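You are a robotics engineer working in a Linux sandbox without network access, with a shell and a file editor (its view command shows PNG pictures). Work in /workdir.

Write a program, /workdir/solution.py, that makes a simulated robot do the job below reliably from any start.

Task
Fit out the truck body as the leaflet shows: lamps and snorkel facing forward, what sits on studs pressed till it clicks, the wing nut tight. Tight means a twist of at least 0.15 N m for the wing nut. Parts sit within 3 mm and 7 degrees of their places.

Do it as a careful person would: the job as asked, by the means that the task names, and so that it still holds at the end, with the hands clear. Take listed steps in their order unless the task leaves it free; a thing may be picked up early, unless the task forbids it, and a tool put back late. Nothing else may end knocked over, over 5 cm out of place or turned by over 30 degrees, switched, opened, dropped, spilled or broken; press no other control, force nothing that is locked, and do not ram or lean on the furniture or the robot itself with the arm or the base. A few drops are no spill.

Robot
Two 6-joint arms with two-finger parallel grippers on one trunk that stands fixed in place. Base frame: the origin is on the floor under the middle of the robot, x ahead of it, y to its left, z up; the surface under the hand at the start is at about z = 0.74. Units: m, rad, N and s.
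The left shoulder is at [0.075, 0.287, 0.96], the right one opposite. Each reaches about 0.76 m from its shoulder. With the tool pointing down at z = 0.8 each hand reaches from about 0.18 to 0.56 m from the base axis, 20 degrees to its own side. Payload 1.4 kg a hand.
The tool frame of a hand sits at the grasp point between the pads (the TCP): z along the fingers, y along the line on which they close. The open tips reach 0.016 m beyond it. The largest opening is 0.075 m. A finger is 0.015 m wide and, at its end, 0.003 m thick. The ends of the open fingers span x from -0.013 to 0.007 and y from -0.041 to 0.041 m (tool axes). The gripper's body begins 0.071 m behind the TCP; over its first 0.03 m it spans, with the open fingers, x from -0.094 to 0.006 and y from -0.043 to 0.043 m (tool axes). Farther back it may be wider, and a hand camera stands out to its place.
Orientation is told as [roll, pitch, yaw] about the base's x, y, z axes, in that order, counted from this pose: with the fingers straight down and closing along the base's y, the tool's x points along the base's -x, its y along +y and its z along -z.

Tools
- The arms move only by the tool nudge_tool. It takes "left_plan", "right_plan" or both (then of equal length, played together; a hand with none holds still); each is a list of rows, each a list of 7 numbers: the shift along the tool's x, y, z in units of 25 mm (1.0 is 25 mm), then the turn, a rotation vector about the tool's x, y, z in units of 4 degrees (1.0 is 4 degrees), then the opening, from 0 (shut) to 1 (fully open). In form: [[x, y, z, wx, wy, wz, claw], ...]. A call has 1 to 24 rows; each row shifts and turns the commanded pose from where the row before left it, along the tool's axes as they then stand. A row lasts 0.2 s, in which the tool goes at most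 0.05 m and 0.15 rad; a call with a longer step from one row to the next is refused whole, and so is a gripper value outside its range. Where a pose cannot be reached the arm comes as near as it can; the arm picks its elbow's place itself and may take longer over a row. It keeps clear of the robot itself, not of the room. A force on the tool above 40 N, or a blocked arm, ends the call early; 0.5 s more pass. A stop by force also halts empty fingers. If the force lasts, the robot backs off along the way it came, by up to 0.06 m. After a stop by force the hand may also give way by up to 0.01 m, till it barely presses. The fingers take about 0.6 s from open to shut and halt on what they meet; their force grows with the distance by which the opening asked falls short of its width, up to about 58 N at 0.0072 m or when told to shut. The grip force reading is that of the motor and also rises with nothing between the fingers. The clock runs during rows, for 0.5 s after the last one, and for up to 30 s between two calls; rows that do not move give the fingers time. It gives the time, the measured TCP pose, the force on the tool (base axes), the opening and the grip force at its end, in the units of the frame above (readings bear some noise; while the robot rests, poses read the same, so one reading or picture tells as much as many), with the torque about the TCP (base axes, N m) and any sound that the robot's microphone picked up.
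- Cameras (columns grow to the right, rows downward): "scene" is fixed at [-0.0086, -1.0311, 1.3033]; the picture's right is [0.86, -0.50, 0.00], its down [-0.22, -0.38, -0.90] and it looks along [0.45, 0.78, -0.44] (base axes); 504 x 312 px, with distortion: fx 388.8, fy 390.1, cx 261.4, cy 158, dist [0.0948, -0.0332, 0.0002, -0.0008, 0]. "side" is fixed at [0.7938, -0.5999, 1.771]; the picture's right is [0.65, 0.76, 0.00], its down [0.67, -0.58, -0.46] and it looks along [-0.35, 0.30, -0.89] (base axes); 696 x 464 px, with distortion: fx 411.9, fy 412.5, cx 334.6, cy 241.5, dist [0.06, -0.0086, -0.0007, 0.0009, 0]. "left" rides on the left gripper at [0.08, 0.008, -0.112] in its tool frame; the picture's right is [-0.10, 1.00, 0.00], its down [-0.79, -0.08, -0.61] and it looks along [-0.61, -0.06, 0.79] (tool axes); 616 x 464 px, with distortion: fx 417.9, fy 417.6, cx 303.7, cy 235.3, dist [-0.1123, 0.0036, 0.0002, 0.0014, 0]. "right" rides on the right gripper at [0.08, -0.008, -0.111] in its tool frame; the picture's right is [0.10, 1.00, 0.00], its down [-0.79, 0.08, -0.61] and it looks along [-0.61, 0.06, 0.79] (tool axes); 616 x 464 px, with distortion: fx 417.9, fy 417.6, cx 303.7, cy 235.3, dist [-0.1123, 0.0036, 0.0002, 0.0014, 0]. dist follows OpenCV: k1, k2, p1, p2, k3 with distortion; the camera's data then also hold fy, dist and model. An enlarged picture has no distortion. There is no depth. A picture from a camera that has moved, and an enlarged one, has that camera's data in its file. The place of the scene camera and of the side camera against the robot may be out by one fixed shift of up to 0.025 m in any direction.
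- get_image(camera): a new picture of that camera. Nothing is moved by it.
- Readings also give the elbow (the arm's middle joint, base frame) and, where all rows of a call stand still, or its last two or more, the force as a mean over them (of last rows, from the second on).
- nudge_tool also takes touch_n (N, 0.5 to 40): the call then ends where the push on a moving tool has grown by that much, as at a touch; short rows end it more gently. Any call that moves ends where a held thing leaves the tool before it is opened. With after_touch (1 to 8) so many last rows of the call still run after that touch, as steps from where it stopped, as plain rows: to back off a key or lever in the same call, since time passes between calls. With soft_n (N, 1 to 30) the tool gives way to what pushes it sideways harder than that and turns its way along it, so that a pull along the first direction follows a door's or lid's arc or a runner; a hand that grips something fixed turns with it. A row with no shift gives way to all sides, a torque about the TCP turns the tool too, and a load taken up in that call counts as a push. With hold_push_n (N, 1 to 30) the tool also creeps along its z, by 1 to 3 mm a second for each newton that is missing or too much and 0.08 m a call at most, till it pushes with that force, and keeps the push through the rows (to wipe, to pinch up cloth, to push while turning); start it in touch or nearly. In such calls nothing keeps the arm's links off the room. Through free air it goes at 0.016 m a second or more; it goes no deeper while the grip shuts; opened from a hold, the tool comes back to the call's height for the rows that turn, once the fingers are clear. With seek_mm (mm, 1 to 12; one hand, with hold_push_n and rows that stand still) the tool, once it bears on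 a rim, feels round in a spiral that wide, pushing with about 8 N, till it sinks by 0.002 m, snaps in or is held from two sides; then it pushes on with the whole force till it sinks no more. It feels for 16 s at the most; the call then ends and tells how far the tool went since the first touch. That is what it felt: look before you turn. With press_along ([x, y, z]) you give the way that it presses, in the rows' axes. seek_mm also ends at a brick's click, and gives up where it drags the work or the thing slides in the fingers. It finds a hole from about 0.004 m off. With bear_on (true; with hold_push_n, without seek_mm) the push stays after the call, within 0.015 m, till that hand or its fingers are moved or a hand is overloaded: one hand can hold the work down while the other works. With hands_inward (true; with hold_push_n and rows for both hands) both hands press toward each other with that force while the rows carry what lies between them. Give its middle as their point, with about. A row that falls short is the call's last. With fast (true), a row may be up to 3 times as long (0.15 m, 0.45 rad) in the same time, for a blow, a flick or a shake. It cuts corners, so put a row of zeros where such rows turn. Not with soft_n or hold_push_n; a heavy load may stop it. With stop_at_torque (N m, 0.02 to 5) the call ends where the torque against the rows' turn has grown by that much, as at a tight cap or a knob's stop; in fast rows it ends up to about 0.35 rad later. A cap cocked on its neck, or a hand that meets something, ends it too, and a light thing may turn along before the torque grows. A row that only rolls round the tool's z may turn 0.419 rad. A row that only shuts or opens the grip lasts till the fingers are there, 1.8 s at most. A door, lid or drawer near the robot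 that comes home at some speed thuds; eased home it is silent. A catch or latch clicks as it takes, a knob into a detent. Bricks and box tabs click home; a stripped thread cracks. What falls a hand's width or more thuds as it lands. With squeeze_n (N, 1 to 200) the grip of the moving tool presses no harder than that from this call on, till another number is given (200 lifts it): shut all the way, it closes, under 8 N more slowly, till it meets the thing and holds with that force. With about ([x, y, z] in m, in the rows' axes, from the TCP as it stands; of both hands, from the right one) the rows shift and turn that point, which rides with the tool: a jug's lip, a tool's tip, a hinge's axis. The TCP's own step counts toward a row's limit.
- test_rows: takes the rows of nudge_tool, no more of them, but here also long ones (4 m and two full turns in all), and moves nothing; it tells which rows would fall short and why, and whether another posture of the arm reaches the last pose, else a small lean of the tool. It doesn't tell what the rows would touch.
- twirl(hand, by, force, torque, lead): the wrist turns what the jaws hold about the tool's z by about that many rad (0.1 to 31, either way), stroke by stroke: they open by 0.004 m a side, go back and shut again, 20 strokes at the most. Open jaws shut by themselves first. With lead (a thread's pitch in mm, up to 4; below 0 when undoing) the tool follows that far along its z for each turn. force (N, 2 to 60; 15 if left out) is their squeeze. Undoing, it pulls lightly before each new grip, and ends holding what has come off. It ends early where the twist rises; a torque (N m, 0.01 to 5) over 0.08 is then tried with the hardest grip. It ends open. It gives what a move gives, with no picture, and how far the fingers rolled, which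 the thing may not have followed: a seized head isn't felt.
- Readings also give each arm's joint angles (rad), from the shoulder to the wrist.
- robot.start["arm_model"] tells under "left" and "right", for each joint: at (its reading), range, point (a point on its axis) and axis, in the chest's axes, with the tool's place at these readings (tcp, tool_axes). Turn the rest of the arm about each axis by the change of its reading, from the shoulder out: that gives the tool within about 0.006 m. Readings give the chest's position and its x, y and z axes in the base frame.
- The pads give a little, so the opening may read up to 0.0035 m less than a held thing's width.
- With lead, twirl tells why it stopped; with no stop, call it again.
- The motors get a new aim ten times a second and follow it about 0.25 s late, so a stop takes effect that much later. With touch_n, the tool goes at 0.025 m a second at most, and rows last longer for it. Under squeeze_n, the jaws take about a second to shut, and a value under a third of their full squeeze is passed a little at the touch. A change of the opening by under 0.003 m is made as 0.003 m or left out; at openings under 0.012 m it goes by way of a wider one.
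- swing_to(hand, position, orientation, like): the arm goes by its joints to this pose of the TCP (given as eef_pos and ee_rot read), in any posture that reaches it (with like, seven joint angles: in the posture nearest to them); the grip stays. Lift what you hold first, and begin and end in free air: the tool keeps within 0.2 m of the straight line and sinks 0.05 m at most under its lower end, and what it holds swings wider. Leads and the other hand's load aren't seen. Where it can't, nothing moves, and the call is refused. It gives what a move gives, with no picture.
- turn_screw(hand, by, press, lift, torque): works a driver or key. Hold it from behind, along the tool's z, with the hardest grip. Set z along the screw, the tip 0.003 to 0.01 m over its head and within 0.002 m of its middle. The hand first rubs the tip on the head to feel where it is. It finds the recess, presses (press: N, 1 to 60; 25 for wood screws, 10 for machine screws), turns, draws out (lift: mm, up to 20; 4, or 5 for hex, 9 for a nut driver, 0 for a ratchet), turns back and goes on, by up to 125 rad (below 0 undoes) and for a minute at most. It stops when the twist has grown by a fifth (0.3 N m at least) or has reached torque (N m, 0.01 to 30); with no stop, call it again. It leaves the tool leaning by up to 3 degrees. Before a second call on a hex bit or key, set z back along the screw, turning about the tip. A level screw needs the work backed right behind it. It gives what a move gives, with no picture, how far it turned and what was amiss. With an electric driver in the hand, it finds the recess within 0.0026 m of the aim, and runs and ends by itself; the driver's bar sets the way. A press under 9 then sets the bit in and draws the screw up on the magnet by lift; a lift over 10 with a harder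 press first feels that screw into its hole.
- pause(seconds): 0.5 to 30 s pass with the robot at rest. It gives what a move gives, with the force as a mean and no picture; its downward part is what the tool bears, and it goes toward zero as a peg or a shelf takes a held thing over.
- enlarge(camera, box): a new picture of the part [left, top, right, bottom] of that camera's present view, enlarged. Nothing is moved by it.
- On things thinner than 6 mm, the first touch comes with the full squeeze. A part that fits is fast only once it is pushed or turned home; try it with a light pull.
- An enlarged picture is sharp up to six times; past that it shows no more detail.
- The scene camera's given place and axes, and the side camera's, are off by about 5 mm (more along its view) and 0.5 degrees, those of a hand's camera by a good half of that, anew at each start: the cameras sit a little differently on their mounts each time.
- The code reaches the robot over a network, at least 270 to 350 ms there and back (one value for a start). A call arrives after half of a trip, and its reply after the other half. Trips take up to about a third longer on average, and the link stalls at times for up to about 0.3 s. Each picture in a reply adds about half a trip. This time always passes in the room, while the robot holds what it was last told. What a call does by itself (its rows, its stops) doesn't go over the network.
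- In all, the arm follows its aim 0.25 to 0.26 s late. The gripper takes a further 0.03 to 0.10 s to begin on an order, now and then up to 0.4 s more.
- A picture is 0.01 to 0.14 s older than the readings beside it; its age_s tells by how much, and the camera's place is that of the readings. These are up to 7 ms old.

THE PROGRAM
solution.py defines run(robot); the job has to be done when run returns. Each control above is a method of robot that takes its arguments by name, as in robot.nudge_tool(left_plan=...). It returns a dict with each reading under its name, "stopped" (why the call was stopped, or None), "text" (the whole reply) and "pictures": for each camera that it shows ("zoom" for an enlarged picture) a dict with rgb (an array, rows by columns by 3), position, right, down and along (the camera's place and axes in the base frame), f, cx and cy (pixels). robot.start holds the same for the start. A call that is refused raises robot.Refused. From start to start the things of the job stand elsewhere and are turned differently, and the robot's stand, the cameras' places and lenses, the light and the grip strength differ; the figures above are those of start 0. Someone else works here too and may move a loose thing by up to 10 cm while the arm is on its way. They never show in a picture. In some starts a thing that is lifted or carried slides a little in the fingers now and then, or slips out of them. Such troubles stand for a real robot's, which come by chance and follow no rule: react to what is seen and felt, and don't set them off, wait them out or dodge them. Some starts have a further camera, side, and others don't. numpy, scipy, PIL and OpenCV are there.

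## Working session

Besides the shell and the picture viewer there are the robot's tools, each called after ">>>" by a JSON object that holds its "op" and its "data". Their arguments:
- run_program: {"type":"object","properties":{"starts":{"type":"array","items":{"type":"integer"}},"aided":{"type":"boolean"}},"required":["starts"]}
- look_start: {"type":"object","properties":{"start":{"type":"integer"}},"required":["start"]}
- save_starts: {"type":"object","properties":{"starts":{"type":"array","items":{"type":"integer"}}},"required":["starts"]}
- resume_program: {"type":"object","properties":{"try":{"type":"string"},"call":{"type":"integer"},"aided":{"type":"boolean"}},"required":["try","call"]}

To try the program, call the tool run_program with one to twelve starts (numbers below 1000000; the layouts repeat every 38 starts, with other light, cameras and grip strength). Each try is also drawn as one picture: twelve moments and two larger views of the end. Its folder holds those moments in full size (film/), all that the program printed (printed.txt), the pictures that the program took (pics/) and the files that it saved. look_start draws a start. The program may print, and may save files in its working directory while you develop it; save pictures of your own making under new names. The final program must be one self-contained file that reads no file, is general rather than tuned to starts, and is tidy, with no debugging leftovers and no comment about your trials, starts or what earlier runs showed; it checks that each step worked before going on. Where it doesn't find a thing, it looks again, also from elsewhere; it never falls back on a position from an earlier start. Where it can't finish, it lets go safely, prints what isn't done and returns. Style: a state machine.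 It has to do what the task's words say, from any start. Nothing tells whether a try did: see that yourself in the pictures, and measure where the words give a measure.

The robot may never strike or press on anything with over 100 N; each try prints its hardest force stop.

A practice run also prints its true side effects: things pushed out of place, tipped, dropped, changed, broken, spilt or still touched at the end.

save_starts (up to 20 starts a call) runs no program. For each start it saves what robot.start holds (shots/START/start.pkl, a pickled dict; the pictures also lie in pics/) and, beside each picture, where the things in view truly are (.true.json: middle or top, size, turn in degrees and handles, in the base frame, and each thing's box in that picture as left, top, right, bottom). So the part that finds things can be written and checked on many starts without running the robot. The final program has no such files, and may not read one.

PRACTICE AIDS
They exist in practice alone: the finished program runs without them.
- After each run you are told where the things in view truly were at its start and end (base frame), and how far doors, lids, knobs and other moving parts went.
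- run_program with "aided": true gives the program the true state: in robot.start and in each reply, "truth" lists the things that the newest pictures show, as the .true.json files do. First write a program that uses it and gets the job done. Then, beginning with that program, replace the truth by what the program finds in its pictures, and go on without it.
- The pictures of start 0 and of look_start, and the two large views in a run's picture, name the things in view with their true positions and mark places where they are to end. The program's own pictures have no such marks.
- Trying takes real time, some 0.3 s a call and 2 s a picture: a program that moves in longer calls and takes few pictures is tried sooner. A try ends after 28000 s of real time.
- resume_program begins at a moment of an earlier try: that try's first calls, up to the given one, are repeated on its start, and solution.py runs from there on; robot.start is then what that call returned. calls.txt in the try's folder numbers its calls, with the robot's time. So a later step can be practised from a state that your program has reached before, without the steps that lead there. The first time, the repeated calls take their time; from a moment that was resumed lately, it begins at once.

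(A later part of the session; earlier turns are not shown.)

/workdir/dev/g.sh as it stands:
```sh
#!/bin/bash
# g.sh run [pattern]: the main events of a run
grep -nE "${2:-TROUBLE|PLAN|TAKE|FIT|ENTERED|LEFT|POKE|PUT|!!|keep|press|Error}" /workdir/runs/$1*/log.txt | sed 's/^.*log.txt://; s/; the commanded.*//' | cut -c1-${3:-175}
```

```bash
cd /workdir; cat src/h_survey.py
```

```text
# ---------------------------------------------------------------- finding things

# paints by which things are noticed: the kinds that show each, how high it lies (mm), and its least and most area (mm2)
SIGNS = {
    'orange': (('board',), 19, 700, 4500), 'green': (('case',), 20, 500, 4500), 'blue': (('water can',), 25, 160, 2600),
    'teal': (('cooler',), 15, 80, 2600), 'yellow': (('lamp',), 14, 55, 420), 'brass': (('nut',), 7, 40, 750),
    'red': (('fuel can', 'winch', 'extinguisher'), 20, 40, 2600), 'white': (('tyre', 'cooler'), 33, 550, 2600),
    'black': (('rack', 'tyre', 'snorkel'), 12, 320, 30000), 'steel': (('bull bar',), 20, 800, 16000),
    'wood': (('pallet',), 8, 2000, 7000),
}
WORKSPACE = np.array([(0.14, -0.85), (0.86, 0.75)])
NEEDED = collections.Counter([name for name, _, _ in JOB] + ['truck', 'pallet'])
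CELLS = np.mgrid[0.18:0.8:0.05, -0.75:0.6:0.05, TABLE_Z + 0.01:1:1].reshape(3, -1).T
PALLET_Z = TABLE_Z + 12 * MM
FINGERS_BAND = 0.27  # how far down a hand camera's rays may point before the hand crowds its picture


def coverage(view, scene, index):
    """How much the pixels that a shape of a scene would cover speak for it: their mean, and their area."""
    shape, place = scene[index]
    corners = view.pixels(carry(place, shape.corners))
    low, high = corners.min(0).clip(0, view.size - 1), corners.max(0).clip(0, view.size - 1)
    pixels = low + (high - low) * (np.indices((36, 36)).reshape(2, -1).T + 0.5) / 36
    _, which, _, paint, _ = cast(scene, view.rays(pixels))
    own = which == index
    if not own.any():
        return 0.0, 0.0
    tones = tone(view.colours(pixels[own]))
    odds = (likeness(tones, paint[own]) + 0.03) / np.maximum(likeness(tones, 0), 0.1)
    return np.log(odds).mean(), own.mean() * (high - low).prod() * (carry(place, shape.middle)[2] / view.focus[0]) ** 2


def closeness(points, spots, reach):
    return np.exp(-0.5 * (cdist(points[:, :2], np.reshape(spots, (-1, 3))[:, :2]) / reach) ** 2).sum(1)


def glints(view):
    """Where sharp streaks without colour lie, as polished tubes make them, filled in."""
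    streaks = cv2.GaussianBlur(sum(view.sharpness), (0, 0), 2) > 1.0
    return cv2.dilate(streaks.astype(np.uint8), np.ones((7, 7), np.uint8)) > 0


class Surveyor:
    """Takes pictures and brings the world up to date with them."""

    def __init__(self, driver):
        self.driver, self.world, self.random = driver, driver.world, driver.random
        self.hints = []  # kinds and places that are worth another look

    def read(self, view, things, strict=None):
        """Looks for known things in a view, the biggest first, and tells which are there. One of them may have to show well."""
        eye = inv(view.camera.pose @ view.offset)
        sizes = {}
        for thing in things:
            middle = carry(eye, thing.middle)
            size = thing.solid.radius / max(middle[2], 0.02)
            if middle[2] > -thing.solid.radius and view.holds(view.pixels(middle), -1.5 * size * view.focus[0]):
                sizes[thing] = size
        return {thing: self.world.see(view, thing, 0.58 if thing is strict else 0.45) for thing in sorted(sizes, key=sizes.get, reverse=True)}

    def look(self, camera, things, around=None, radius=0.0, strict=None):
        view = self.driver.picture(camera, around, radius)
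        if view is None:
            return {}
        if camera.parent is not None and (around is None or radius > 0.06):
            self.world.see_grid(view)
        seen = self.read(view, things, strict)
        snap(self.world, view, things)  # dev
        return seen

    def has_shifted(self, truck, suspect):
        """Has the fixed cameras confirm the truck's pose. If they do not, or if it is suspect anyway, they find it anew."""
        def shown():
            views = [self.driver.picture(camera, truck.middle, truck.solid.radius) for camera in self.world.cameras.values() if camera.parent is None]
            [snap(self.world, view, [truck]) for view in views]  # dev
            return any([view and self.world.see(view, truck, 0.35) for view in views])
        if not suspect and shown():
            return False
        self.world.doubt(truck, lying_spread(truck.solid, truck.pose, 20, 5, 0.01))
        if not shown():
            raise Astray(truck)
        return True

    def taken(self, view):
        """The pixels of a view that the hands, the robot's stand and known things account for; a missing board may lie on the pallet."""
        eye = view.camera.pose @ view.offset
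        scene = self.world.scene(eye)
        if view.taken[0] != len(scene):
            coarse = np.stack(np.meshgrid(np.arange(1.5, view.size[0], 4), np.arange(1.5, view.size[1], 4)), -1)
            _, which, _, paint, _ = cast(scene, view.rays(coarse.reshape(-1, 2)))
            hits = ((which >= 0) & ((paint != PAINT_INDEX['wood']) | ('board' not in self.missing()))).reshape(coarse.shape[:2]).astype(np.uint8)
            if view.camera.parent is not None:
                hits[view.rays(coarse)[..., 1] > FINGERS_BAND] = 1
            view.taken = len(scene), cv2.dilate(cv2.resize(hits, tuple(view.size), interpolation=cv2.INTER_NEAREST), np.ones((9, 9), np.uint8))
        return view.taken[1]

    def spots(self, view, paint, height, least, most):
        """Places where a paint shows and nothing known accounts for it."""
        eye = view.camera.pose @ view.offset
        mask = glints(view) if paint == 'steel' else view.like(PAINT_INDEX[paint]) > np.maximum(0.25, view.like(0))
        mask = mask.astype(np.uint8)
        if paint != 'steel':
            mask = cv2.morphologyEx(mask, cv2.MORPH_OPEN, np.ones((3, 3), np.uint8))
        mask &= 1 - self.taken(view)
        _, _, sizes, centres = cv2.connectedComponentsWithStats(cv2.morphologyEx(mask, cv2.MORPH_CLOSE, np.ones((5, 5), np.uint8)))
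        level = inv(eye) @ shift(Z * (TABLE_Z + height * MM))
        rays = view.rays(centres[1:])
        points = on_plane(level, rays) + Z * (TABLE_Z + height * MM)
        areas = sizes[1:, 4] * rays[:, 2] ** 3 * (norm(points - eye[:3, 3], axis=1) / view.focus[0] / MM) ** 2
        good = (areas > least) & (areas < most) & (points[:, :2] > WORKSPACE[0]).all(1) & (points[:, :2] < WORKSPACE[1]).all(1)
        return points[good][np.argsort(-areas[good])]

    def identify(self, view, names, spot, height=TABLE_Z):
        """The likeliest of some kinds near a spot, with its pose; None if the likeness is too poor to be sure."""
        eye = view.camera.pose @ view.offset
        keep_case('identify', self.world, view, names=names, spot=spot, height=height)  # dev
        scene, trials, best = self.world.scene(eye) + [None], [], None
        blur = self.world.spread_between(None, view.camera)
        for name in names:
            kind = KINDS[name]
            step = (15 if kind.solid.radius > 0.04 else 22.5) * DEG
            fallen = any(thing.name == name for thing in self.world.lost) and name != 'truck'
            for rest, yaw in [(rest, yaw) for rest in (kind.lies if fallen else kind.rests)
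                              for yaw in np.arange(0, 2 * np.pi / (kind.folds if abs(rest[2, 2]) > 0.9 else 1) - 1e-6, step)]:
                middle = carry(resting(kind.solid, rest, spot, height), kind.solid.middle)
                along_ray = spot + (spot - eye[:3, 3]) * (middle[2] - spot[2]) / (spot[2] - eye[2, 3])
                place = resting(kind.solid, rot_z(yaw) @ rest, along_ray, height)
                scene[-1] = (kind.solid, inv(eye) @ place)
                spread = lying_spread(kind.solid, place, 3 + (0.3 if name == 'bull bar' else 0.17) * kind.solid.radius / MM, 8, kind.wobble)
                guess, score = search(view, scene, len(scene) - 1, spread, effort=0.4)
                trials.append((score, name, guess))
        trials.sort(key=lambda trial: -trial[0])
        for name in names:
            kind = KINDS[name]
            for _, _, guess in [trial for trial in trials if trial[1] == name][:6]:
                scene[-1] = (kind.solid, guess)
                change = adjoint(inv(view.offset @ guess))
                spread = lying_spread(kind.solid, eye @ guess, 4, 6, kind.wobble) + change @ blur @ change.T
                guess = search(view, scene, len(scene) - 1, spread)[0]
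                match = Match(view, scene, len(scene) - 1, spread, guess)
                scene[-1] = (kind.solid, match.place)
                likely, area = coverage(view, scene, len(scene) - 1)
                worth = likely * area + 0.01 * (match.quality - 0.35) * match.length
                if match.length > 1.5 * kind.solid.radius and (best is None or worth > best[0]):
                    best = worth, name, eye @ match.place, match.quality, likely
        if best is None:
            return None
        _, name, place, quality, likely = best
        solid = KINDS[name].solid
        points = carry(inv(eye) @ place, solid.balls[:, :3])
        shown = (view.holds(view.pixels(points)) & (cast(scene[:-1], unit(points))[0] > norm(points, axis=1))).mean()
        room = clearance(placed(place, solid.balls), [(thing.solid, thing.pose) for thing in self.world.things] + [STAND], 0)
        log('  identify', view.camera.name, names, spot, name, 'q', quality, 'l', likely, 'shown', shown, 'room', room / MM, carry(place, solid.middle))  # dev
        _LOG['identify'] = name, place, quality, likely, shown, room  # dev
        if name == 'truck':
            return (name, place) if likely > 0 and quality > 0.42 and shown > 0.3 else None
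        if likely > 0 and room > -0.003 and quality > 0.58:
            if shown > (0.7 if name == 'rack' else 0.5) and quality > 0.58 + 0.05 * (room < 0.008) + 0.4 * max(0.75 - shown, 0):
                return name, place
            self.hints.append((name, carry(place, solid.middle)))

    def enter(self, view, name, place, height=TABLE_Z):
        """Adds a thing that a view shows to the world."""
        thing = self.world.admit(name, place)
        self.world.lay(thing, view.camera, height, 10 if name in ('truck', 'leaflet') else 3)
        if name != 'leaflet':
            self.world.see(view, thing, 0.3)
        return thing

    def find_truck(self, view):
        for spot in self.spots(view, 'tan', 85, 12000, 200000)[:2]:
            found = self.identify(view, ('truck',), spot)
            if found:
                return self.enter(view, *found)

    def find_leaflet(self, view):
        """The leaflet stands behind the truck; it is known by its dense print on white."""
        light = view.tones[..., 0]
        busy = cv2.blur(np.abs(light - cv2.blur(light, (3, 3))), (7, 7)) > 0.012
        paper = cv2.dilate(((light > PAINT_TONES[0, 0] + 0.1) & (np.abs(view.tones[..., 1:]).max(-1) < 0.05)).astype(np.uint8), np.ones((7, 7)))
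        printed = (busy * paper).astype(np.float32)
        across, up = np.mgrid[-1.2:1.21:0.1, -0.14:1.15:0.08].reshape(2, -1)
        points, inside = MM * np.c_[149 * up, 212 * across, 260 * up], (np.abs(across) < 1.01) & (up > 0) & (up < 1)
        eye, random = view.camera.pose @ view.offset, np.random.default_rng(0)
        open_to_view = 1 - self.taken(view).astype(np.float32)
        trials, scale = np.c_[self.world.named('truck')[0].middle[None, :2] + (0.22, 0), 0], np.array([0.08, 0.12, 0.12])
        for _ in range(7):
            trials = (trials[:, None] + scale * random.normal(size=(len(trials), 1500 // len(trials), 3))).reshape(-1, 3)
            places = poses(turns(2, trials[:, 2]), np.c_[trials[:, :2], np.full(len(trials), TABLE_Z)])
            pixels = view.pixels(placed(inv(eye) @ places, np.c_[points, 0 * up])[..., :3]).astype(np.float32)
            votes = cv2.remap((printed - 0.45) * open_to_view, pixels, None, cv2.INTER_NEAREST)
            scores = votes @ np.where(inside, 1, -0.6) / inside.sum() - 0.1 * trials[:, 2] ** 2
            trials, scale = trials[np.argsort(-scores)[:15]], 0.6 * scale
        log('  leaflet', trials[0], scores.max())  # dev
        if scores.max() > 0.15:
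            self.enter(view, 'leaflet', places[scores.argmax()])

    def missing(self):
        return [name for name, count in NEEDED.items() if len(self.world.named(name)) < count]

    def discover(self, view):
        """Looks closely at each spot in a view that may be a missing thing."""
        if 'truck' in self.missing() and not self.find_truck(view):
            return
        fallen = [thing.name for thing in self.world.lost if thing.name in ('lamp', 'winch')]
        for paint, (names, *limits) in [*SIGNS.items(), ('black', (fallen, 10, 150, 1200))]:
            tried = []
            while set(names) & set(self.missing()) and len(tried) < 5:
                spots = [spot for spot in self.spots(view, paint, *limits) if all(norm(spot - old) > 0.012 for old in tried)]
                if not spots:
                    break
                tried.append(spots[0])
                wanted = [name for name in names if name in self.missing()]
                close = self.driver.picture(view.camera, spots[0], 0.015 + 1.3 * max(KINDS[name].solid.radius for name in wanted))
                on_pallet = paint == 'orange' and all(norm(pallet.middle - spots[0]) < 0.045 for pallet in self.world.named('pallet'))
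                height = PALLET_Z if on_pallet else TABLE_Z
                found = self.identify(close, names, spots[0], height)
                if found and found[0] in wanted:
                    self.enter(close, *found, height)
                snap(self.world, close)  # dev
        boards = self.world.named('board')
        if 'pallet' in self.missing() and len(boards) == 2:
            self.enter(view, 'pallet', pose(boards[0].pose[:3, :3], np.r_[(boards[0].middle + boards[1].middle)[:2] / 2, TABLE_Z]))

    def sights(self, arm, postures, points):
        """For each posture, how well the hand's camera would show each of some points, 0 to 1."""
        camera = self.world.cameras[arm.hand]
        eyes = arm.tool(postures) @ camera.local
        local = (points - eyes[:, None, :3, 3]) @ eyes[:, :3, :3]
        pixels, distance = camera.pixels(local), norm(local, axis=-1)
        shown = (local[..., 2] > 0.05) & ((pixels > 45) & (pixels < camera.size - 45)).all(-1) & (unit(local)[..., 1] < FINGERS_BAND - 0.05)
        hand = [(PALM, inv(camera.local))] + [(shape, inv(camera.local) @ shift(side * Y * (arm.width / 2 - 0.004))) for shape, side in zip(FINGERS, SIDES)]
        shown[shown] = (cast(hand, unit(local[shown]))[1] < 0) & (cast(hand, unit(local[shown]) + 0.07 * Y)[1] < 0)
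        rows, columns = np.nonzero(shown)
        rising = unit(eyes[rows, :3, 3] - points[columns])
        ray = points[columns, None] + rising[:, None] * np.arange(0.012, 0.25, 0.025)[:, None]
        big = [(thing.solid, thing.pose) for thing in self.world.things if thing.name in ('truck', 'leaflet')] + self.world.obstacles()[-1:]
        shown[rows, columns] = (clearance(np.concatenate([ray, 0 * ray[..., :1]], -1), big, 0, 0.005) > 0.004) & (rising[:, 2] > 0.5)
        return shown * np.clip(0.45 / distance, 0, 1)

    def vantage(self, arm, points, weights):
        """A posture high over the table from which the hand's camera shows the most of some points, and how well it does."""
        swivel, out, height, lean, roll = self.random.uniform((-1.3, 0.12, 0.96, -0.6, -2), (1.3, 0.55, 1.12, 0.5, 2), (400, 5)).T
        spots = SHOULDERS[arm.hand] * (1, 1, 0) + np.c_[out * np.cos(swivel), out * np.sin(swivel), height]
        postures, margins = arm.posture(poses(turns(2, swivel) @ turns(1, lean) @ DOWN @ turns(2, roll), spots))
        postures = postures[(margins > 0.08) & (np.abs(spots[:, 1]) < 0.7) & (spots[:, 1] * SHOULDERS[arm.hand][1] > -0.02)]
        postures = postures[self.driver.room(arm, postures, hand_balls(OPEN), self.world.obstacles(arm), False) > 0.039]
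        sights = self.sights(arm, postures, points)
        best = (sights @ weights / (3 + norm(postures - arm.q, axis=1))).argmax()
        return postures[best], sights[best]

    def scan(self, points, weights, most):
        """Takes the hands' cameras round to show some points till nothing is missing."""
        for _ in range(most):
            hints, self.hints = [spot for name, spot in self.hints if name in self.missing()], []
            weights = weights + 4 * closeness(points, hints, 0.04).clip(None, 1)
            if not self.missing() or weights.max() < 0.1:
                return
            options = [(arm, *self.vantage(arm, points, weights)) for arm in self.world.arms.values() if arm.held is None]
            arm, posture, sight = max(options, key=lambda option: option[2] @ weights)
            log('scan', arm.hand, posture, sight @ weights, weights.sum(), self.missing())  # dev
            weights = weights * (1 - 0.85 * sight)
            try:
                self.driver.travel(arm, posture)
            except Trouble as trouble:
                log('  trouble', trouble)  # dev
                continue
            self.take_in(self.driver.picture(self.world.cameras[arm.hand]))
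            if 'truck' in self.missing() or not self.world.named('leaflet'):
                self.overview()

    def take_in(self, view):
        if view.camera.parent is not None:
            self.world.see_grid(view)
        self.read(view, self.world.things)
        self.discover(view)
        snap(self.world, view)  # dev

    def overview(self):
        """Looks for the truck and the leaflet with the fixed cameras."""
        for camera in self.world.cameras.values():
            if camera.parent is None:
                view = self.driver.picture(camera)
                if self.world.named('truck'):
                    self.world.see(view, self.world.named('truck')[0])
                if (self.world.named('truck') or self.find_truck(view)) and not self.world.named('leaflet'):
                    self.find_leaflet(view)
                snap(self.world, view)  # dev

    def search(self):
        """Looks for what is missing, first of all round the places where things were lost."""
        if 'truck' in self.missing():
            self.overview()
        self.scan(CELLS, 0.15 + 3 * closeness(CELLS, [thing.middle for thing in self.world.lost], 0.08), 12)

    def survey(self):
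        self.overview()
        for hand in HANDS:
            view = self.driver.picture(self.world.cameras[hand])
            self.world.see_fingers(view)
            self.take_in(view)
        self.scan(CELLS, np.exp(-0.5 * (((CELLS[:, :2] - (0.3, -0.1)) / (0.27, 0.5)) ** 2).sum(1)), 24)
```

```bash
cd /workdir; dev/g.sh 055_start55 "TROUBLE|PLAN|TAKE|FIT|ENTERED|LEFT|POKE|PUT|!!|press|seated|landed|in hand|feel" 170 | awk -F: '$1>1900 && $1<3000'
```

```text
1912:2156.1   landed [0.42 -0.89 2.10 -1.55 -0.40 -0.73] F [-1.30 0.80 2.40]
1913:2158.1   press 24.00 F [-0.50 0.60 24.60] clicks 0
1914:2159.8   press 32.40 F [-2 1.70 29.10] clicks 0
1920:2162.6   seated? 0.81 2.45 1.89
1921:2162.6 ENTERED snorkel 0
1925:2169.3 LEFT snorkel True False [-0.02 -0.36 2.50 -1.00 -4.99 -1.91] TRUE [0.8, -6.2, 0.6] c [0.359, 0.144, 0.865] yaw 89.0 tilt 0 z [0.829, 0.9]
1926:2169.3 POKE snorkel left lean 5.08
1945:2189.8   press 24.00 F [0.90 -0.10 25.10] clicks 0
1946:2191.4   press 32.40 F [-0.40 0.60 30.90] clicks 0
1950:2196.5 LEFT snorkel True False [0.85 -0.53 2.54 0.36 -4.16 -1.87] TRUE [1.8, -4.8, -1.4] c [0.359, 0.144, 0.863] yaw 89.0 tilt 0 z [0.828, 0.899]
1951:2196.5 POKE snorkel left lean 4.17
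1969:2213.6   press 24.00 F [-1.40 1 23.20] clicks 0
1970:2215.3   press 32.40 F [0.10 -0.30 29.30] clicks 0
1974:2220.4 LEFT snorkel True False [0.85 -0.23 0.26 -0.61 -5.80 -0.88] TRUE [1.0, -6.0, 1.0] c [0.359, 0.144, 0.863] yaw 89.0 tilt 0 z [0.828, 0.899]
1975:2220.4 POKE snorkel left lean 5.83
1996:2243.0   press 24.00 F [-1.10 0.70 23.10] clicks 0
1997:2244.7   press 32.40 F [-0.30 1.20 28.30] clicks 0
2001:2249.8 LEFT snorkel True False [-0.60 -0.09 1.18 0.57 -4.01 -0.01] TRUE [1.4, -6.2, 0.1] c [0.359, 0.144, 0.863] yaw 90.0 tilt 0 z [0.828, 0.899]
2002:2249.8 POKE snorkel left lean 4.04
2025:2278.3   press 24.00 F [-0.90 0.90 22.60] clicks 0
2026:2279.9   press 32.40 F [-0.10 0.60 28.60] clicks 0
2027:2285.0 TROUBLE check the snorkel did not click
2030:2285.0 PLAN snorkel direct 0.22 best 0.22 further 0.00 take 0.12 final 0.10 1
2031:2285.0 TAKE snorkel left (0, 0, 22) [0.00 1 0] lean 0.59 q [-0.56 0.43 1.79 0.93 1.63 1.00]
2032:2285.0 TROUBLE fetch no free way for the left arm
2035:2285.0 PLAN snorkel direct 1.35 best 1.35 further 0.00 take 0.43 final 0.44 1
2036:2285.0 TAKE snorkel left (0, 0, 22) [0.71 0.71 0] lean 29.42 q [-0.84 0.38 2.05 0.74 1.11 1.50]
2061:2313.0   in hand [-0.49 -0.51 -0.13 -3.31 -0.04 -0.51] [0.41 0.42 0.93 0.48 0.47 0.80]
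2062:2313.0 FIT snorkel left lean 30.22 q [-0.84 0.44 1.98 0.82 1.11 1.48]
2100:2337.4   landed [0.90 0.49 9.25 0.19 0.94 -0.55] F [-2.20 1.10 8.60]
2101:2339.1    feel 0.67 -0.08 drag 1.05 urge 14.00 sunk -0.38
2102:2340.7    feel -3.24 -0.66 drag 1.38 urge 13.60 sunk 4.32
2103:2342.7   press 24.00 F [0.40 1 24.10] clicks 0
2104:2344.3   press 26.37 F [0.59 1.54 26.54] clicks 0
2109:2347.2   seated? 1.17 5.57 1.71
2134:2368.3   landed [2.63 2.34 9.85 0.86 0.77 -0.47] F [-3.30 -0.40 10.50]
2135:2369.9    feel -0.05 -2.67 drag 1.05 urge 14.00 sunk -0.73
2136:2371.6    feel -3.76 -4.19 drag 1.49 urge 13.82 sunk -0.27
2137:2373.2    feel 0.11 -2.58 drag 1.54 urge 21.74 sunk -0.71
2138:2374.8    feel -3.95 -4.40 drag 1.96 urge 18.88 sunk -0.11
2139:2376.5    feel 0.15 -2.45 drag 1.99 urge 27.79 sunk -0.80
2140:2378.1    feel -3.98 -4.41 drag 2.40 urge 23.69 sunk -0.24
2187:2415.4   landed [0.50 3.41 10.32 0.33 0.62 -0.02] F [-3.90 1.40 10.60]
2188:2417.1    feel 2.03 -2.14 drag 1.05 urge 14.00 sunk -0.69
2189:2418.7    feel -1.64 -3.48 drag 1.31 urge 14.99 sunk -0.36
2190:2420.3    feel 2.05 -1.67 drag 1.60 urge 22.25 sunk -0.66
2191:2422.0    feel -2.40 -3.82 drag 1.86 urge 18.79 sunk -0.43
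2192:2423.6    feel 1.75 -1.57 drag 2.08 urge 28.77 sunk -0.69
2193:2425.2    feel -4.57 -4.20 drag 2.36 urge 23.73 sunk -0.30
2194:2426.9    feel -1.12 -1.97 drag 2.37 urge 35.40 sunk -0.48
2195:2428.5    feel -5.07 -3.91 drag 2.40 urge 30.28 sunk 0.07
2196:2430.1    feel -1.19 -2.14 drag 2.35 urge 39.71 sunk -0.11
2197:2432.2   press 24.00 F [-0.60 0.20 27.90] clicks 0
2198:2433.8   press 24.60 F [-0.28 -0.11 27.34] clicks 0
2203:2436.7   seated? 3.62 11.93 3.40
2246:2474.3   landed [3.04 1.54 10.94 0.09 1.53 -0.09] F [-6 -1.10 13.60]
2247:2476.0    feel -0.78 -2.58 drag 1.05 urge 14.00 sunk -0.54
2248:2477.6    feel -4.90 -4.06 drag 1.62 urge 14.28 sunk 0.06
2249:2479.2    feel -0.53 -2.11 drag 1.62 urge 22.05 sunk -0.62
2250:2480.9    feel -4.87 -3.63 drag 2.16 urge 17.86 sunk 0.31
2251:2482.5    feel -0.40 -1.98 drag 2.16 urge 25.75 sunk -0.27
2252:2484.1    feel -4.95 -3.83 drag 2.40 urge 22.52 sunk 0.37
2301:2527.9   landed [-0.64 0.20 5.94 -0.52 0.58 0.59] F [-3 2.50 7]
2302:2529.6    feel 1.96 0.90 drag 1.05 urge 14.00 sunk -0.24
2303:2531.2    feel -2.44 -0.43 drag 1.37 urge 14.80 sunk 0.17
2304:2532.9    feel 1.92 1.54 drag 1.65 urge 21.94 sunk -0.22
2305:2534.5    feel -2.58 -0.51 drag 1.98 urge 17.81 sunk 0.23
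2306:2536.2    feel 1.85 1.79 drag 2.24 urge 27.39 sunk -0.26
2307:2537.9    feel -2.74 -0.63 drag 2.40 urge 22.07 sunk 0.11
2308:2539.9   press 24.00 F [-0.70 2.50 27] clicks 0
2309:2541.5   press 26.19 F [-0.50 2.10 28.05] clicks 0
2314:2544.4   seated? 0.85 6.92 3.69
2351:2576.1   landed [2.98 4.42 10.86 0.67 0.82 -0.92] F [-4 1.60 11]
2352:2577.7    feel 0.55 -4.47 drag 1.05 urge 14.00 sunk -0.65
2353:2579.3    feel -3.22 -5.92 drag 1.55 urge 14.38 sunk -0.28
2354:2581.0    feel 0.56 -4.59 drag 1.77 urge 22.11 sunk -0.44
2355:2582.6    feel -3.38 -6.12 drag 2.27 urge 20.20 sunk -0.17
2356:2584.2    feel 0.49 -4.58 drag 2.40 urge 28.24 sunk -0.40
2357:2585.9    feel -3.49 -6.17 drag 2.40 urge 25.54 sunk -0.11
2389:2612.4   landed [-0.49 -0.62 5.63 -1.42 -0.06 -0.26] F [-2 2.60 7.30]
2390:2614.0    feel 1.99 1.51 drag 1.05 urge 14.00 sunk -0.26
2391:2615.7    feel -2.15 -0.02 drag 1.43 urge 14.26 sunk -0.08
2392:2617.3    feel 1.97 1.83 drag 1.80 urge 22.04 sunk -0.28
2393:2618.9    feel -2.42 -0.20 drag 2.18 urge 18.37 sunk -0.06
2394:2620.6    feel 2.05 1.69 drag 2.40 urge 27.84 sunk -0.19
2395:2622.2    feel -2.34 -0.01 drag 2.40 urge 24.01 sunk -0.29
2396:2624.3   press 24.00 F [1 1.90 25.40] clicks 0
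2397:2625.9   press 25.85 F [-0.47 1.78 26.72] clicks 0
2402:2628.8   seated? 1.03 6.99 2.22
2407:2633.0 TROUBLE fit the snorkel did not go into its place
2408:2637.4 TROUBLE recover no free place for the snorkel was found
2409:2637.4 PUT snorkel [0.37 -0.16 0.74] lean 31.36
2417:2660.8   landed 3.07 [2.45 4.95 3.41 1.81 0.42 0.15]
2422:2665.9 PLAN tow [3.42 0.42]
2423:2665.9 TAKE truck left (-105, -92.4, 80) [0 1 0] lean 7.50 q [0.38 0.35 2.08 0.76 1.72 -1.19]
2460:2717.2 PLAN snorkel direct 3.00 best 2.65 further 2.39 take 0.04 final 0.16 151
2461:2717.2 TAKE snorkel right (0, 0, 22) [0.00 1 0] lean 2.92 q [0.27 0.52 2.08 0.57 1.53 1.80]
2490:2768.2   in hand [-0.03 0.83 -1.13 0.20 4.56 -0.10] [0.63 0.31 0.86 0.47 0.74 0.93]
2491:2768.2 PUT snorkel [0.43 -0.08 0.74] lean 4.56
2499:2785.1   landed 2.11 [0.15 0.19 2.18 0.21 -0.24 0.04]
2503:2790.2 PLAN snorkel direct 1.16 best 1.16 further 0.00 take 0.10 final 0.18 1
2504:2790.2 TAKE snorkel left (0, 0, 22) [0.00 1 0] lean 16.65 q [-0.97 1.27 0.72 1.14 1.34 1.65]
2527:2849.5 TROUBLE fetch the left arm does not get where it should
2530:2853.1 PLAN snorkel direct 1.77 best 1.77 further 0.00 take 0.10 final 0.17 1
2531:2853.1 TAKE snorkel right (0, 0, 63) [0 1 0] lean 23.15 q [0.51 0.57 1.79 0.41 1.57 0.03]
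2553:2893.8   in hand [-0.91 -0.29 0.04 -0.09 0.46 -0.57] [0.75 0.34 0.63 0.45 0.64 0.69]
2554:2893.8 FIT snorkel right lean 22.92 q [0.92 0.73 1.15 0.97 1.34 -0.57]
2587:2915.4   landed [-0.45 0.88 7.12 0.04 -0.51 -0.72] F [-4.80 -5.30 3.50]
2588:2917.0    feel 2.45 0.49 drag 1.05 urge 14.00 sunk -0.36
2589:2918.6    feel -2.07 1.18 drag 1.20 urge 17.17 sunk -0.11
2590:2920.2    feel 2.22 0.83 drag 1.40 urge 17.51 sunk -0.36
2591:2922.0    feel -2.45 1.21 drag 1.58 urge 20.62 sunk -0.10
2592:2923.6    feel 2.18 0.69 drag 1.73 urge 21.80 sunk -0.46
2593:2925.2    feel -4.04 1.79 drag 1.91 urge 25.36 sunk -0.45
2594:2926.9    feel 0.96 1.39 drag 1.91 urge 24.64 sunk -0.70
2595:2928.5    feel -4.70 2.52 drag 2.21 urge 27.99 sunk -0.45
2621:2945.2   landed [1.19 -0.97 1.72 -1.00 -0.77 0.69] F [-1.60 -2.10 3.40]
2622:2947.2   press 20.07 F [-1.49 -2.26 21.01] clicks 0
2626:2950.1   seated? 1.03 1.66 1.33
2627:2950.1 ENTERED snorkel 1
2631:2956.2 LEFT snorkel True False [1.68 -0.18 2.21 -0.16 -2.03 0.51] TRUE [1.8, -3.1, -0.8] c [0.34, 0.1, 0.863] yaw 90.0 tilt 0 z [0.828, 0.899]
2632:2956.2 POKE snorkel left lean 2.06
2651:2988.7   press 24.00 F [-1.50 0.60 25.70] clicks 0
2652:2990.3   press 32.40 F [-2.70 1.50 31.10] clicks 0
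2656:2995.4 LEFT snorkel True False [0.98 -0.20 1.47 0.20 -3.95 -0.87] TRUE [1.9, -4.8, -0.1] c [0.34, 0.1, 0.863] yaw 90.0 tilt 0 z [0.828, 0.899]
2657:2995.4 POKE snorkel left lean 3.99
2683:3011.1   press 24.00 F [-1.90 1.40 25.90] clicks 0
2684:3012.7   press 32.40 F [-2.70 1.30 31.50] clicks 0
2692:3017.8 LEFT snorkel True False [1.06 0.03 0.81 1.07 -5.33 1.35] TRUE [2.4, -5.9, 0.6] c [0.34, 0.1, 0.863] yaw 90.0 tilt 0 z [0.828, 0.899]
2693:3017.8 POKE snorkel left lean 5.45
2715:3039.2   press 24.00 F [-1.70 1 23.60] clicks 0
2716:3040.8   press 32.40 F [-2.30 0.40 30.50] clicks 0
2724:3046.0 LEFT snorkel True False [2.02 -1.43 -0.34 -4.44 -5.40 1.06] TRUE [0.6, -5.2, 1.9] c [0.34, 0.1, 0.863] yaw 90.0 tilt 0 z [0.828, 0.899]
2725:3046.0 POKE snorkel left lean 7.01
2743:3063.0   press 24.00 F [-1.10 0.50 25.30] clicks 0
2744:3064.7   press 32.40 F [-0.40 0.80 31] clicks 0
2745:3069.8 TROUBLE check the snorkel did not click
2748:3069.8 PLAN snorkel direct 0.50 best 0.50 further 0.00 take 0.23 final 0.25 1
2749:3069.8 TAKE snorkel left (0, 0, 22) [0.00 1 0] lean 5.97 q [-0.65 0.44 1.77 0.90 1.72 0.90]
2750:3069.8 TROUBLE fetch no free way for the left arm
2753:3069.8 PLAN snorkel direct 1.41 best 1.41 further 0.00 take 0.39 final 0.54 1
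2754:3069.8 TAKE snorkel left (0, 0, 22) [0.71 0.71 0] lean 24.61 q [-0.93 0.42 1.96 0.80 1.20 1.39]
2784:3107.1   in hand [-0.53 -0.20 0.88 -2.49 -0.52 -0.94] [0.42 0.42 0.96 0.48 0.47 0.84]
2785:3107.1 FIT snorkel left lean 30.61 q [-0.97 0.52 1.86 0.92 1.11 1.35]
2812:3120.7   landed [0.36 -1.24 -0.46 -0.74 0.62 0.08] F [-0.70 2.70 2.20]
2813:3122.8   press 24.00 F [1.20 0.20 25.60] clicks 0
2814:3124.4   press 27.95 F [-0.10 1.83 28.33] clicks 0
2819:3127.3   seated? 0.59 -0.11 1.03
2820:3127.3 ENTERED snorkel 0
2824:3133.5 LEFT snorkel True False [-0.09 0.04 1.32 0.21 2.39 3.30] TRUE [1.6, -2.4, 2.1] c [0.34, 0.1, 0.865] yaw 94.0 tilt 0 z [0.829, 0.9]
2825:3133.5 POKE snorkel left lean 2.37
2842:3157.3   press 24.00 F [-3.20 1.50 24.40] clicks 0
2843:3159.0   press 32.40 F [-1.20 0.90 30.70] clicks 0
2847:3164.1 LEFT snorkel True False [0.32 0.01 1.04 0.53 1.22 3.60] TRUE [2.2, -3.1, 0.2] c [0.34, 0.1, 0.863] yaw 94.0 tilt 0 z [0.828, 0.899]
2848:3164.1 POKE snorkel left lean 9.66
2866:3182.6   press 24.00 F [-1.40 1 23.70] clicks 0
2867:3184.3   press 32.40 F [0.50 0 29.50] clicks 0
2871:3189.4 LEFT snorkel True False [0.55 -0.03 1.10 0.41 0.40 4.16] TRUE [2.0, -3.6, 0.2] c [0.34, 0.1, 0.863] yaw 94.0 tilt 0 z [0.828, 0.899]
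2872:3189.4 POKE snorkel left lean 0.56
2889:3206.4   press 24.00 F [-0.70 0.60 24.60] clicks 0
2890:3208.1   press 32.40 F [-2.20 2 30.80] clicks 0
2894:3213.2 LEFT snorkel True False [0.37 -0.19 1.81 0.32 0.27 4.05] TRUE [2.2, -3.8, -0.6] c [0.34, 0.1, 0.863] yaw 94.0 tilt 0 z [0.828, 0.899]
2895:3213.2 POKE snorkel left lean 0.40
2917:3234.2   press 24.00 F [-0.50 0.80 24.20] clicks 0
2918:3235.8   press 32.40 F [-1.10 0.90 29.40] clicks 0
2919:3240.9 TROUBLE check the snorkel did not click
2922:3240.9 PLAN winch direct 8.37 best 4.86 further 2.55 take 0.23 final 0.75 211
2923:3240.9 TAKE winch right (0, 0, 18) [0 1 0] lean 32.44 q [-0.81 1.26 0.71 1.17 2.16 1.51]
2944:3279.1   in hand [-0.81 0.61 -1.01 -0.73 3.51 0.41] [0.49 0.29 0.95 0.81 0.80 0.76]
2945:3279.1 PUT winch [0.39 -0.15 0.74] lean 38.49
2953:3296.2   landed 0.18 [-0.79 -1.91 0.75 -0.61 -0.03 0.43]
2957:3301.5 PLAN winch direct 2.87 best 2.87 further 0.00 take 0.04 final 0.75 1
2958:3301.5 TAKE winch right (0, 0, 18) [0 1 0] lean 30.24 q [0.57 0.58 1.96 0.58 2.10 1.47]
2980:3342.8   in hand [-0.11 0.19 0.27 -1.38 -1.66 -0.15] [0.86 0.27 0.54 0.76 0.95 0.83]
2981:3342.8 FIT winch right lean 28.34 q [0.56 0.68 1.63 0.57 1.18 -0.92]
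```

```bash
cd /workdir; grep -n "snorkel" runs/055_start55/log.txt | cut -c1-170 | awk -F: '$1<1930' | grep -vE "see " | head -30; grep -n "see .* snorkel" runs/055_start55/log.txt | awk -F: '$1<1930' | cut -c1-110 | tail -22; grep -n -A14 "'snorkel'" src/e_parts.py | head -60
```

```text
54:   0.0   identify left ('rack', 'tyre', 'snorkel') [0.62 0.16 0.75] tyre q 0.78 l 1.81 shown 0.34 room 40.00 [0.61 0.19 0.76]
57:   0.0   identify left ('rack', 'tyre', 'snorkel') [0.39 -0.07 0.75] rack q 0.54 l 1.47 shown 0.23 room -27.43 [0.45 -0.03 0.76]
60:   0.0   identify left ('rack', 'tyre', 'snorkel') [0.44 0.05 0.75] rack q 0.49 l 1.61 shown 0.21 room -27.85 [0.45 -0.03 0.76]
89:   0.0   identify right ('rack', 'tyre', 'snorkel') [0.58 -0.55 0.75] rack q 0.76 l 2.06 shown 0.72 room 18.22 [0.61 -0.55 0.76]
93:   0.0   identify right ('rack', 'tyre', 'snorkel') [0.62 0.17 0.75] tyre q 0.79 l 1.60 shown 0.93 room 40.00 [0.62 0.19 0.76]
97:   0.0   identify right ('rack', 'tyre', 'snorkel') [0.39 -0.35 0.75] snorkel q 0.23 l 1.91 shown 0.84 room 3.22 [0.40 -0.36 0.75]
100:   0.0   identify right ('rack', 'tyre', 'snorkel') [0.39 -0.03 0.75] snorkel q 0.52 l 1.87 shown 0.77 room 1.12 [0.40 -0.03 0.75]
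103:   0.0 scan left [-0.74 -0.49 2.03 1.29 1.71 -0.84] 40.04 188.28 ['lamp', 'case', 'snorkel', 'winch', 'bull bar']
121:  48.6   identify left ('rack', 'tyre', 'snorkel') [0.39 -0.06 0.75] snorkel q 0.44 l 1.58 shown 0.89 room -1.37 [0.39 -0.07 0.75]
124:  48.6   identify left ('rack', 'tyre', 'snorkel') [0.44 0.05 0.75] rack q 0.55 l 1.49 shown 0.19 room -28.00 [0.45 -0.03 0.76]
127:  48.6   identify left ('rack', 'tyre', 'snorkel') [0.38 -0.36 0.75] tyre q 0.44 l 1.61 shown 0.18 room -26.22 [0.42 -0.39 0.76]
139:  48.6 scan right [-0.65 0.01 1.73 1.42 1.60 -0.87] 27.25 154.24 ['lamp', 'case', 'snorkel', 'winch', 'bull bar']
159:  70.1   identify right ('rack', 'tyre', 'snorkel') [0.39 -0.34 0.75] snorkel q 0.29 l 2.01 shown 0.68 room 3.90 [0.40 -0.33 0.75]
162:  70.1   identify right ('rack', 'tyre', 'snorkel') [0.29 -0.71 0.75] snorkel q 0.85 l 2.10 shown 0.77 room 28.24 [0.28 -0.73 0.75]
810: 849.2   identify right ('rack', 'tyre', 'snorkel') [0.47 -0.10 0.75] rack q 0.77 l 2.01 shown 1.00 room 11.86 [0.48 -0.10 0.76]
1767:1972.8 PLAN snorkel direct inf best 7.87 further 7.21 take 0.15 final 0.06 211
1768:1972.8 TAKE snorkel right (0, 0, 22) [1 0 0] lean 4.42 q [-1.10 1.08 1.04 1.03 1.67 1.17]
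1794:2010.7 PUT snorkel [0.38 -0.25 0.75] lean 4.87
1805:2034.5 PLAN snorkel direct inf best 4.04 further 1.95 take 0.04 final 0.06 211
1806:2034.5 TAKE snorkel right (0, 0, 22) [1 0 0] lean 48.27 q [-0.26 0.62 2.10 0.62 0.76 -1.74]
1839:2070.6 PUT snorkel [0.33 -0.02 0.74] lean 45.56
1854:2093.9 PLAN snorkel direct 0.34 best 0.34 further 0.00 take 0.07 final 0.06 1
1855:2093.9 TAKE snorkel left (0, 0, 42) [0.00 1 0] lean 3.11 q [-0.79 0.74 1.57 0.83 1.57 -1.45]
1880:2130.1 FIT snorkel left lean 0.54 q [-0.58 0.40 1.75 0.99 1.61 0.98]
1921:2162.6 ENTERED snorkel 0
1925:2169.3 LEFT snorkel True False [-0.02 -0.36 2.50 -1.00 -4.99 -1.91] TRUE [0.8, -6.2, 0.6] c [0.359, 0.144, 0.865] yaw 89.0 tilt 0 z [0.829, 0.9]
1926:2169.3 POKE snorkel left lean 5.08
1791:2010.7    see right snorkel wide 0.80 127.07 3.48 [-0.82 -0.99 -1.48 0.16 0.54 0.35]
1798:2022.5    see right snorkel  0.77 128.29 3.20 [-0.07 -0.55 0.02 -0.03 -0.23 0.21]
1802:2034.5    see right snorkel wide 0.73 215.68 0.73 [0.38 -1.47 0.33 -0.33 -0.31 -0.14]
1811:2052.2    see right snorkel wide 0.56 176.44 3.03 [-0.61 -0.37 1.86 -0.29 1.04 0.17]
1821:2052.2    see right snorkel  0.56 177.64 2.34 [-0.27 -0.05 0.22 0.27 -0.09 0.02]
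1824:2052.2    see right snorkel wide 0.69 165.26 2.24 [0.29 -0.95 2.77 -0.36 -4.97 -0.73]
1826:2057.8    see right snorkel wide 0.67 163.69 2.13 [-0.10 0.80 -1.97 0.26 0.73 0.02]
1831:2064.4    see right snorkel wide 0.66 159.02 2.06 [-0.16 0.22 1.58 -0.05 0.49 0.36]
1836:2070.6    see right snorkel wide 0.74 84.96 16.72 [-0.55 -1.84 0.26 -1.22 -2.89 -0.62]
1847:2081.8    see right snorkel  0.71 81.87 12.94 [0.48 1.22 0.16 1.37 0.23 0.51]
1851:2093.9    see right snorkel wide 0.70 145.25 15.22 [0.06 0.64 2.19 0.19 -4.12 -0.04]
1860:2113.2    see left snorkel wide 0.76 194.50 4.03 [0.18 -0.58 1.37 0.13 -0.40 1.44]
1865:2113.2    see left snorkel  0.78 194.86 2.08 [-0.57 0.02 1.38 0.05 -0.32 0.59]
1867:2117.5    see left snorkel wide 0.72 201.52 2.45 [-0.77 -0.09 0.62 -0.61 0.04 -0.62]
1873:2125.7    see left snorkel wide 0.72 205.34 1.04 [0.26 -0.34 0.37 -0.37 -0.35 -0.32]
1877:2130.1    see left snorkel wide 0.79 107.41 0.50 [-0.11 -0.34 -0.23 -0.30 -0.24 0.05]
1885:2143.5    see left snorkel  0.79 107.49 13.87 [1.97 0.96 -1.38 0.86 -2.71 -0.26]
1894:2143.5    see left snorkel  0.79 112.18 4.47 [0.85 0.30 -0.27 0.15 -1.27 -0.12]
1899:2148.4    see left snorkel  0.74 115.24 5.86 [0.46 0.47 -0.26 0.17 -0.74 0.04]
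1908:2152.9    see left snorkel  0.75 114.63 4.27 [0.32 0.31 0.35 0.01 -0.69 -0.01]
1917:2162.6    see left snorkel wide 0.71 112.50 0.51 [0.43 -0.07 0.60 -0.09 -0.66 0.23]
1923:2169.3    see left snorkel wide 0.66 174.98 8.68 [0.26 0.62 -0.92 0.85 -4.59 -1.57]
171:    'snorkel': Kind(snorkel, [Pinch((0, 0, z), rot_z(a * DEG) @ X, 11.4, (7, 4, 2), cost) for z, cost in ((22, 0), (42, 0.2)) for a in (0, 45, 90, 135)] +
172-                    [Pinch((0, 0, 63), Y, 10.4, (10, 6), 0.2)], crown=(2, 0, 70.2), push=24, rests=(rot_x(93 * DEG), rot_x(-93 * DEG), UPRIGHT), wobble=1, ends=((0, 0, 6),)),
173-    'winch': Kind(winch, [Pinch((0, 0, 18), Y, 46, (9, 5, 3)), Pinch((0, 0, 17), X, 19.7, (7, 5), 0.3), Pinch((0, 0, 13), Z, 26, (7, 4), 0.7)],
174-                  2, ((0, 14), (0, -14)), crown=(0, 0, 26), push=24, rests=(rot_y(93 * DEG), UPRIGHT), wobble=1, topples=18),
175-    'bull bar': Kind(bull_bar, round_pinches((0, 0, 72.1), X, Y, (20, -20), 8, (10, 6)) +
176-                     [Pinch((0, 0, 72.1), X, 8, (10, 6), 1.3), Pinch((0, 0, 40.5), Z, 5, (5, 3), 0.5)] +
177-                     [Pinch((0, side * 62, z), Y, 8, (6, 4, 2), 1) for side in SIDES for z in (19, 27, 48)],
178-                     2, ((0, 62), (0, -62)), crown=(0, 0, 76.1), push=24, rests=(rot_y(96 * DEG), UPRIGHT)),
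179-    'water can': can_kind('blue'), 'fuel can': can_kind('red'),
180-    'cooler': Kind(cooler, [Pinch((0, 0, 28), Y, 50.5, (10, 6)), Pinch((0, 0, 28), X, 35, (10, 6))], 2, ((0, 14), (0, -14)), crown=(0, 0, 36.3), push=24),
181-    'extinguisher': Kind(extinguisher, [Pinch((0, 0, 28), Y, 13.6, (8, 5, 2))], 12, entry=14),
182-    'tyre': Kind(tyre, [Pinch((0, 0, 28), Y, 16, (6, 4))], 12, entry=42, ends=((35, 0, 27),)),
183-    'nut': Kind(wing_nut, [Pinch((0, 0, 13), Y, 31.6, (6, 4, 3, 1.5), 0.3), Pinch((0, 0, 6), X, 13.6, (3.5, 2))] +
184-                [Pinch((-3, 0, 13), rot_z(side * ROLL / 2) @ Y, 31.6, (4, 3, 2, 1), 0.7, 37.5, True) for side in SIDES],
185-                2, entry=9, rests=(rot_y(90 * DEG), UPRIGHT), wobble=5, topples=26, rolls=[rot_y(90 * DEG) @ rot_z(side * ROLL) for side in SIDES], ends=((0, 0, 6),)),
--
194:       Step('case', 'rack', (-10.4, 0, 11.3)), Step('snorkel', 'truck', (96.4, -79.9, 85.8)),
195-       Step('winch', 'truck', (226.9, 0, 34.5)), Step('bull bar', 'truck', (226.9, 0, 34.5)),
196-       Step('water can', 'truck', (-186.3, -52, 62.3)), Step('fuel can', 'truck', (-208.3, -52, 62.3)),
197-       Step('cooler', 'truck', (-112.7, -50, 62.3)), Step('extinguisher', 'truck', (-157.4, -51.9, 62.3)),
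198-       Step('tyre', 'truck', (-156.6, 38.1, 62.3)), Step('nut', 'truck', (-156.6, 38.1, 95.3))]
199-
200-
201-def seats_of(step):
202-    """The poses on its base at which a step's part is in its place."""
203-    return shift(np.multiply(step.at, MM)) @ (spins(12) if step.name == 'nut' else KINDS[step.name].twins)
204-
205-
206-def seats_on_truck(step):
207-    return (seats_of(JOB[0]) if step.base == 'rack' else np.eye(4)) @ seats_of(step)
208-
```

```bash
cd /workdir; sed -n '160,166p;1767,1880p' runs/055_start55/log.txt | grep -E "snorkel|->|shut|in hand|landed" | cut -c1-130 | head -70; grep -n -B1 -A12 "^def snorkel" src/*.py
```

```text
  70.1    -> v036_70_right.jpg
  70.1   identify right ('rack', 'tyre', 'snorkel') [0.29 -0.71 0.75] snorkel q 0.85 l 2.10 shown 0.77 room 28.24 [0.28 -0.73 0.75
  70.1    see right snorkel wide 0.86 162.16 0.75 [1.39 -2.79 -0.49 -0.89 0.20 -0.23]
  70.1    -> v037_70_right.jpg
1972.8 PLAN snorkel direct inf best 7.87 further 7.21 take 0.15 final 0.06 211
1972.8 TAKE snorkel right (0, 0, 22) [1 0 0] lean 4.42 q [-1.10 1.08 1.04 1.03 1.67 1.17]
1984.0    see right snorkel  0.71 220.41 3.23 [0.45 -1.86 -1.21 -0.44 0.21 0.49]
1984.0    -> v335_1984_right.jpg
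1984.0    see right snorkel  0.75 219.74 2.17 [0.14 -1.64 -1.06 -0.04 0.07 0.28]
1984.0    -> v336_1984_right.jpg
1987.8    see right snorkel wide 0.74 214.68 1.30 [-0.13 -1.30 -1.25 -0.14 0.03 0.23]
1987.8    -> v337_1987_right.jpg
1997.8    see right snorkel wide 0.74 214.85 1.79 [-0.14 -1.92 -1.25 -0.02 0.05 0.08]
1997.8    -> v338_1997_right.jpg
2008.4   shut 10.50 of 11.40 56.80 [0.25 0.71 2.30 1.27 -0.40 -0.17]
2010.7    see right snorkel wide 0.80 127.07 3.48 [-0.82 -0.99 -1.48 0.16 0.54 0.35]
2010.7    -> v339_2010_right.jpg
2010.7   in hand [0.63 0.36 -2.84 -1.02 0.25 0.74] [0.26 0.85 0.65 0.65 0.59 0.65]
2010.7 PUT snorkel [0.38 -0.25 0.75] lean 4.87
2022.5    -> v340_2022_right.jpg
2022.5    see right snorkel  0.77 128.29 3.20 [-0.07 -0.55 0.02 -0.03 -0.23 0.21]
2022.5    -> v341_2022_right.jpg
2029.2   landed 0.29 [5.14 -0.49 -0.16 -0.32 0.09 -0.92]
2034.5    see right snorkel wide 0.73 215.68 0.73 [0.38 -1.47 0.33 -0.33 -0.31 -0.14]
2034.5    -> v342_2034_right.jpg
2034.5 PLAN snorkel direct inf best 4.04 further 1.95 take 0.04 final 0.06 211
2034.5 TAKE snorkel right (0, 0, 22) [1 0 0] lean 48.27 q [-0.26 0.62 2.10 0.62 0.76 -1.74]
2052.2    see right snorkel wide 0.56 176.44 3.03 [-0.61 -0.37 1.86 -0.29 1.04 0.17]
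2052.2    -> v343_2052_right.jpg
2052.2    see right snorkel  0.56 177.64 2.34 [-0.27 -0.05 0.22 0.27 -0.09 0.02]
2052.2    -> v344_2052_right.jpg
2052.2    see right snorkel wide 0.69 165.26 2.24 [0.29 -0.95 2.77 -0.36 -4.97 -0.73]
2052.2    -> v345_2052_right.jpg
2057.8    see right snorkel wide 0.67 163.69 2.13 [-0.10 0.80 -1.97 0.26 0.73 0.02]
2057.8    -> v346_2057_right.jpg
2064.4    see right snorkel wide 0.66 159.02 2.06 [-0.16 0.22 1.58 -0.05 0.49 0.36]
2064.4    -> v347_2064_right.jpg
2068.3   shut 10.20 of 11.40 56.60 [0.47 0.36 -0.19 -0.35 -0.33 -0.46]
2070.6    see right snorkel wide 0.74 84.96 16.72 [-0.55 -1.84 0.26 -1.22 -2.89 -0.62]
2070.6    -> v348_2070_right.jpg
2070.6   in hand [-1.32 -1.73 -0.11 -2.73 -0.46 -1.78] [0.41 0.55 1.04 0.56 0.54 0.93]
2070.6 PUT snorkel [0.33 -0.02 0.74] lean 45.56
2081.8    -> v349_2081_right.jpg
2081.8    see right snorkel  0.71 81.87 12.94 [0.48 1.22 0.16 1.37 0.23 0.51]
2081.8    -> v350_2081_right.jpg
2088.7   landed 0.56 [-3.05 1.69 0.74 0.34 0.75 -0.13]
2093.9    see right snorkel wide 0.70 145.25 15.22 [0.06 0.64 2.19 0.19 -4.12 -0.04]
2093.9    -> v351_2093_right.jpg
2093.9 PLAN snorkel direct 0.34 best 0.34 further 0.00 take 0.07 final 0.06 1
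2093.9 TAKE snorkel left (0, 0, 42) [0.00 1 0] lean 3.11 q [-0.79 0.74 1.57 0.83 1.57 -1.45]
2113.2    see left snorkel wide 0.76 194.50 4.03 [0.18 -0.58 1.37 0.13 -0.40 1.44]
2113.2    -> v352_2113_left.jpg
2113.2    see left snorkel  0.78 194.86 2.08 [-0.57 0.02 1.38 0.05 -0.32 0.59]
2113.2    -> v353_2113_left.jpg
2117.5    see left snorkel wide 0.72 201.52 2.45 [-0.77 -0.09 0.62 -0.61 0.04 -0.62]
2117.5    -> v354_2117_left.jpg
2125.7    see left snorkel wide 0.72 205.34 1.04 [0.26 -0.34 0.37 -0.37 -0.35 -0.32]
2125.7    -> v355_2125_left.jpg
2127.8   shut 10.90 of 11.40 57.10 [-0.24 0.32 0.05 -0.20 0.10 -0.17]
2130.1    see left snorkel wide 0.79 107.41 0.50 [-0.11 -0.34 -0.23 -0.30 -0.24 0.05]
2130.1    -> v356_2130_left.jpg
2130.1   in hand [0.56 -0.03 0.10 0.44 -0.29 0.06] [0.56 0.34 0.82 0.50 0.63 0.70]
2130.1 FIT snorkel left lean 0.54 q [-0.58 0.40 1.75 0.99 1.61 0.98]
src/b_shapes.py-128-
src/b_shapes.py:129:def snorkel():
src/b_shapes.py-130-    back, front, low, top, half = -5.5, 9.3, 56.7, 70.1, 5.2
src/b_shapes.py-131-    head = prism([(back, low), (front, low), (front, top), (-0.7, top), (back, 65.5)], 1, (-half, half))
src/b_shapes.py-132-    return [(slab(19.3, 17.4, 0, 10.4), 'black', 'outline'), (disc(5.6, (9, 58), sides=16), 'black', 'outline'),
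src/b_shapes.py-133-            (head, 'black', 'outline'), (box((7, front + 4 / 5), (-5, 5), (58, 69)), 'grille', 'none')]
src/b_shapes.py-134-
src/b_shapes.py-135-
src/b_shapes.py-136-def winch():
src/b_shapes.py-137-    plate, inner, outer = 8.1, 11.0, 22.8
src/b_shapes.py-138-    return [(slab(21.9, 45.7, 0, plate), 'grey', 'all'), (disc(8.4, (-inner, inner), 1, (0, 0, 17.4)), 'steel', 'outline')] + \
src/b_shapes.py-139-           [(rounded(slab(19.7, outer - inner, plate - 1, 26.6) + (0, side * (inner + outer) / 2, 0), 2.8), 'red', 'outline')
src/b_shapes.py-140-            for side in SIDES]
src/b_shapes.py-141-
```

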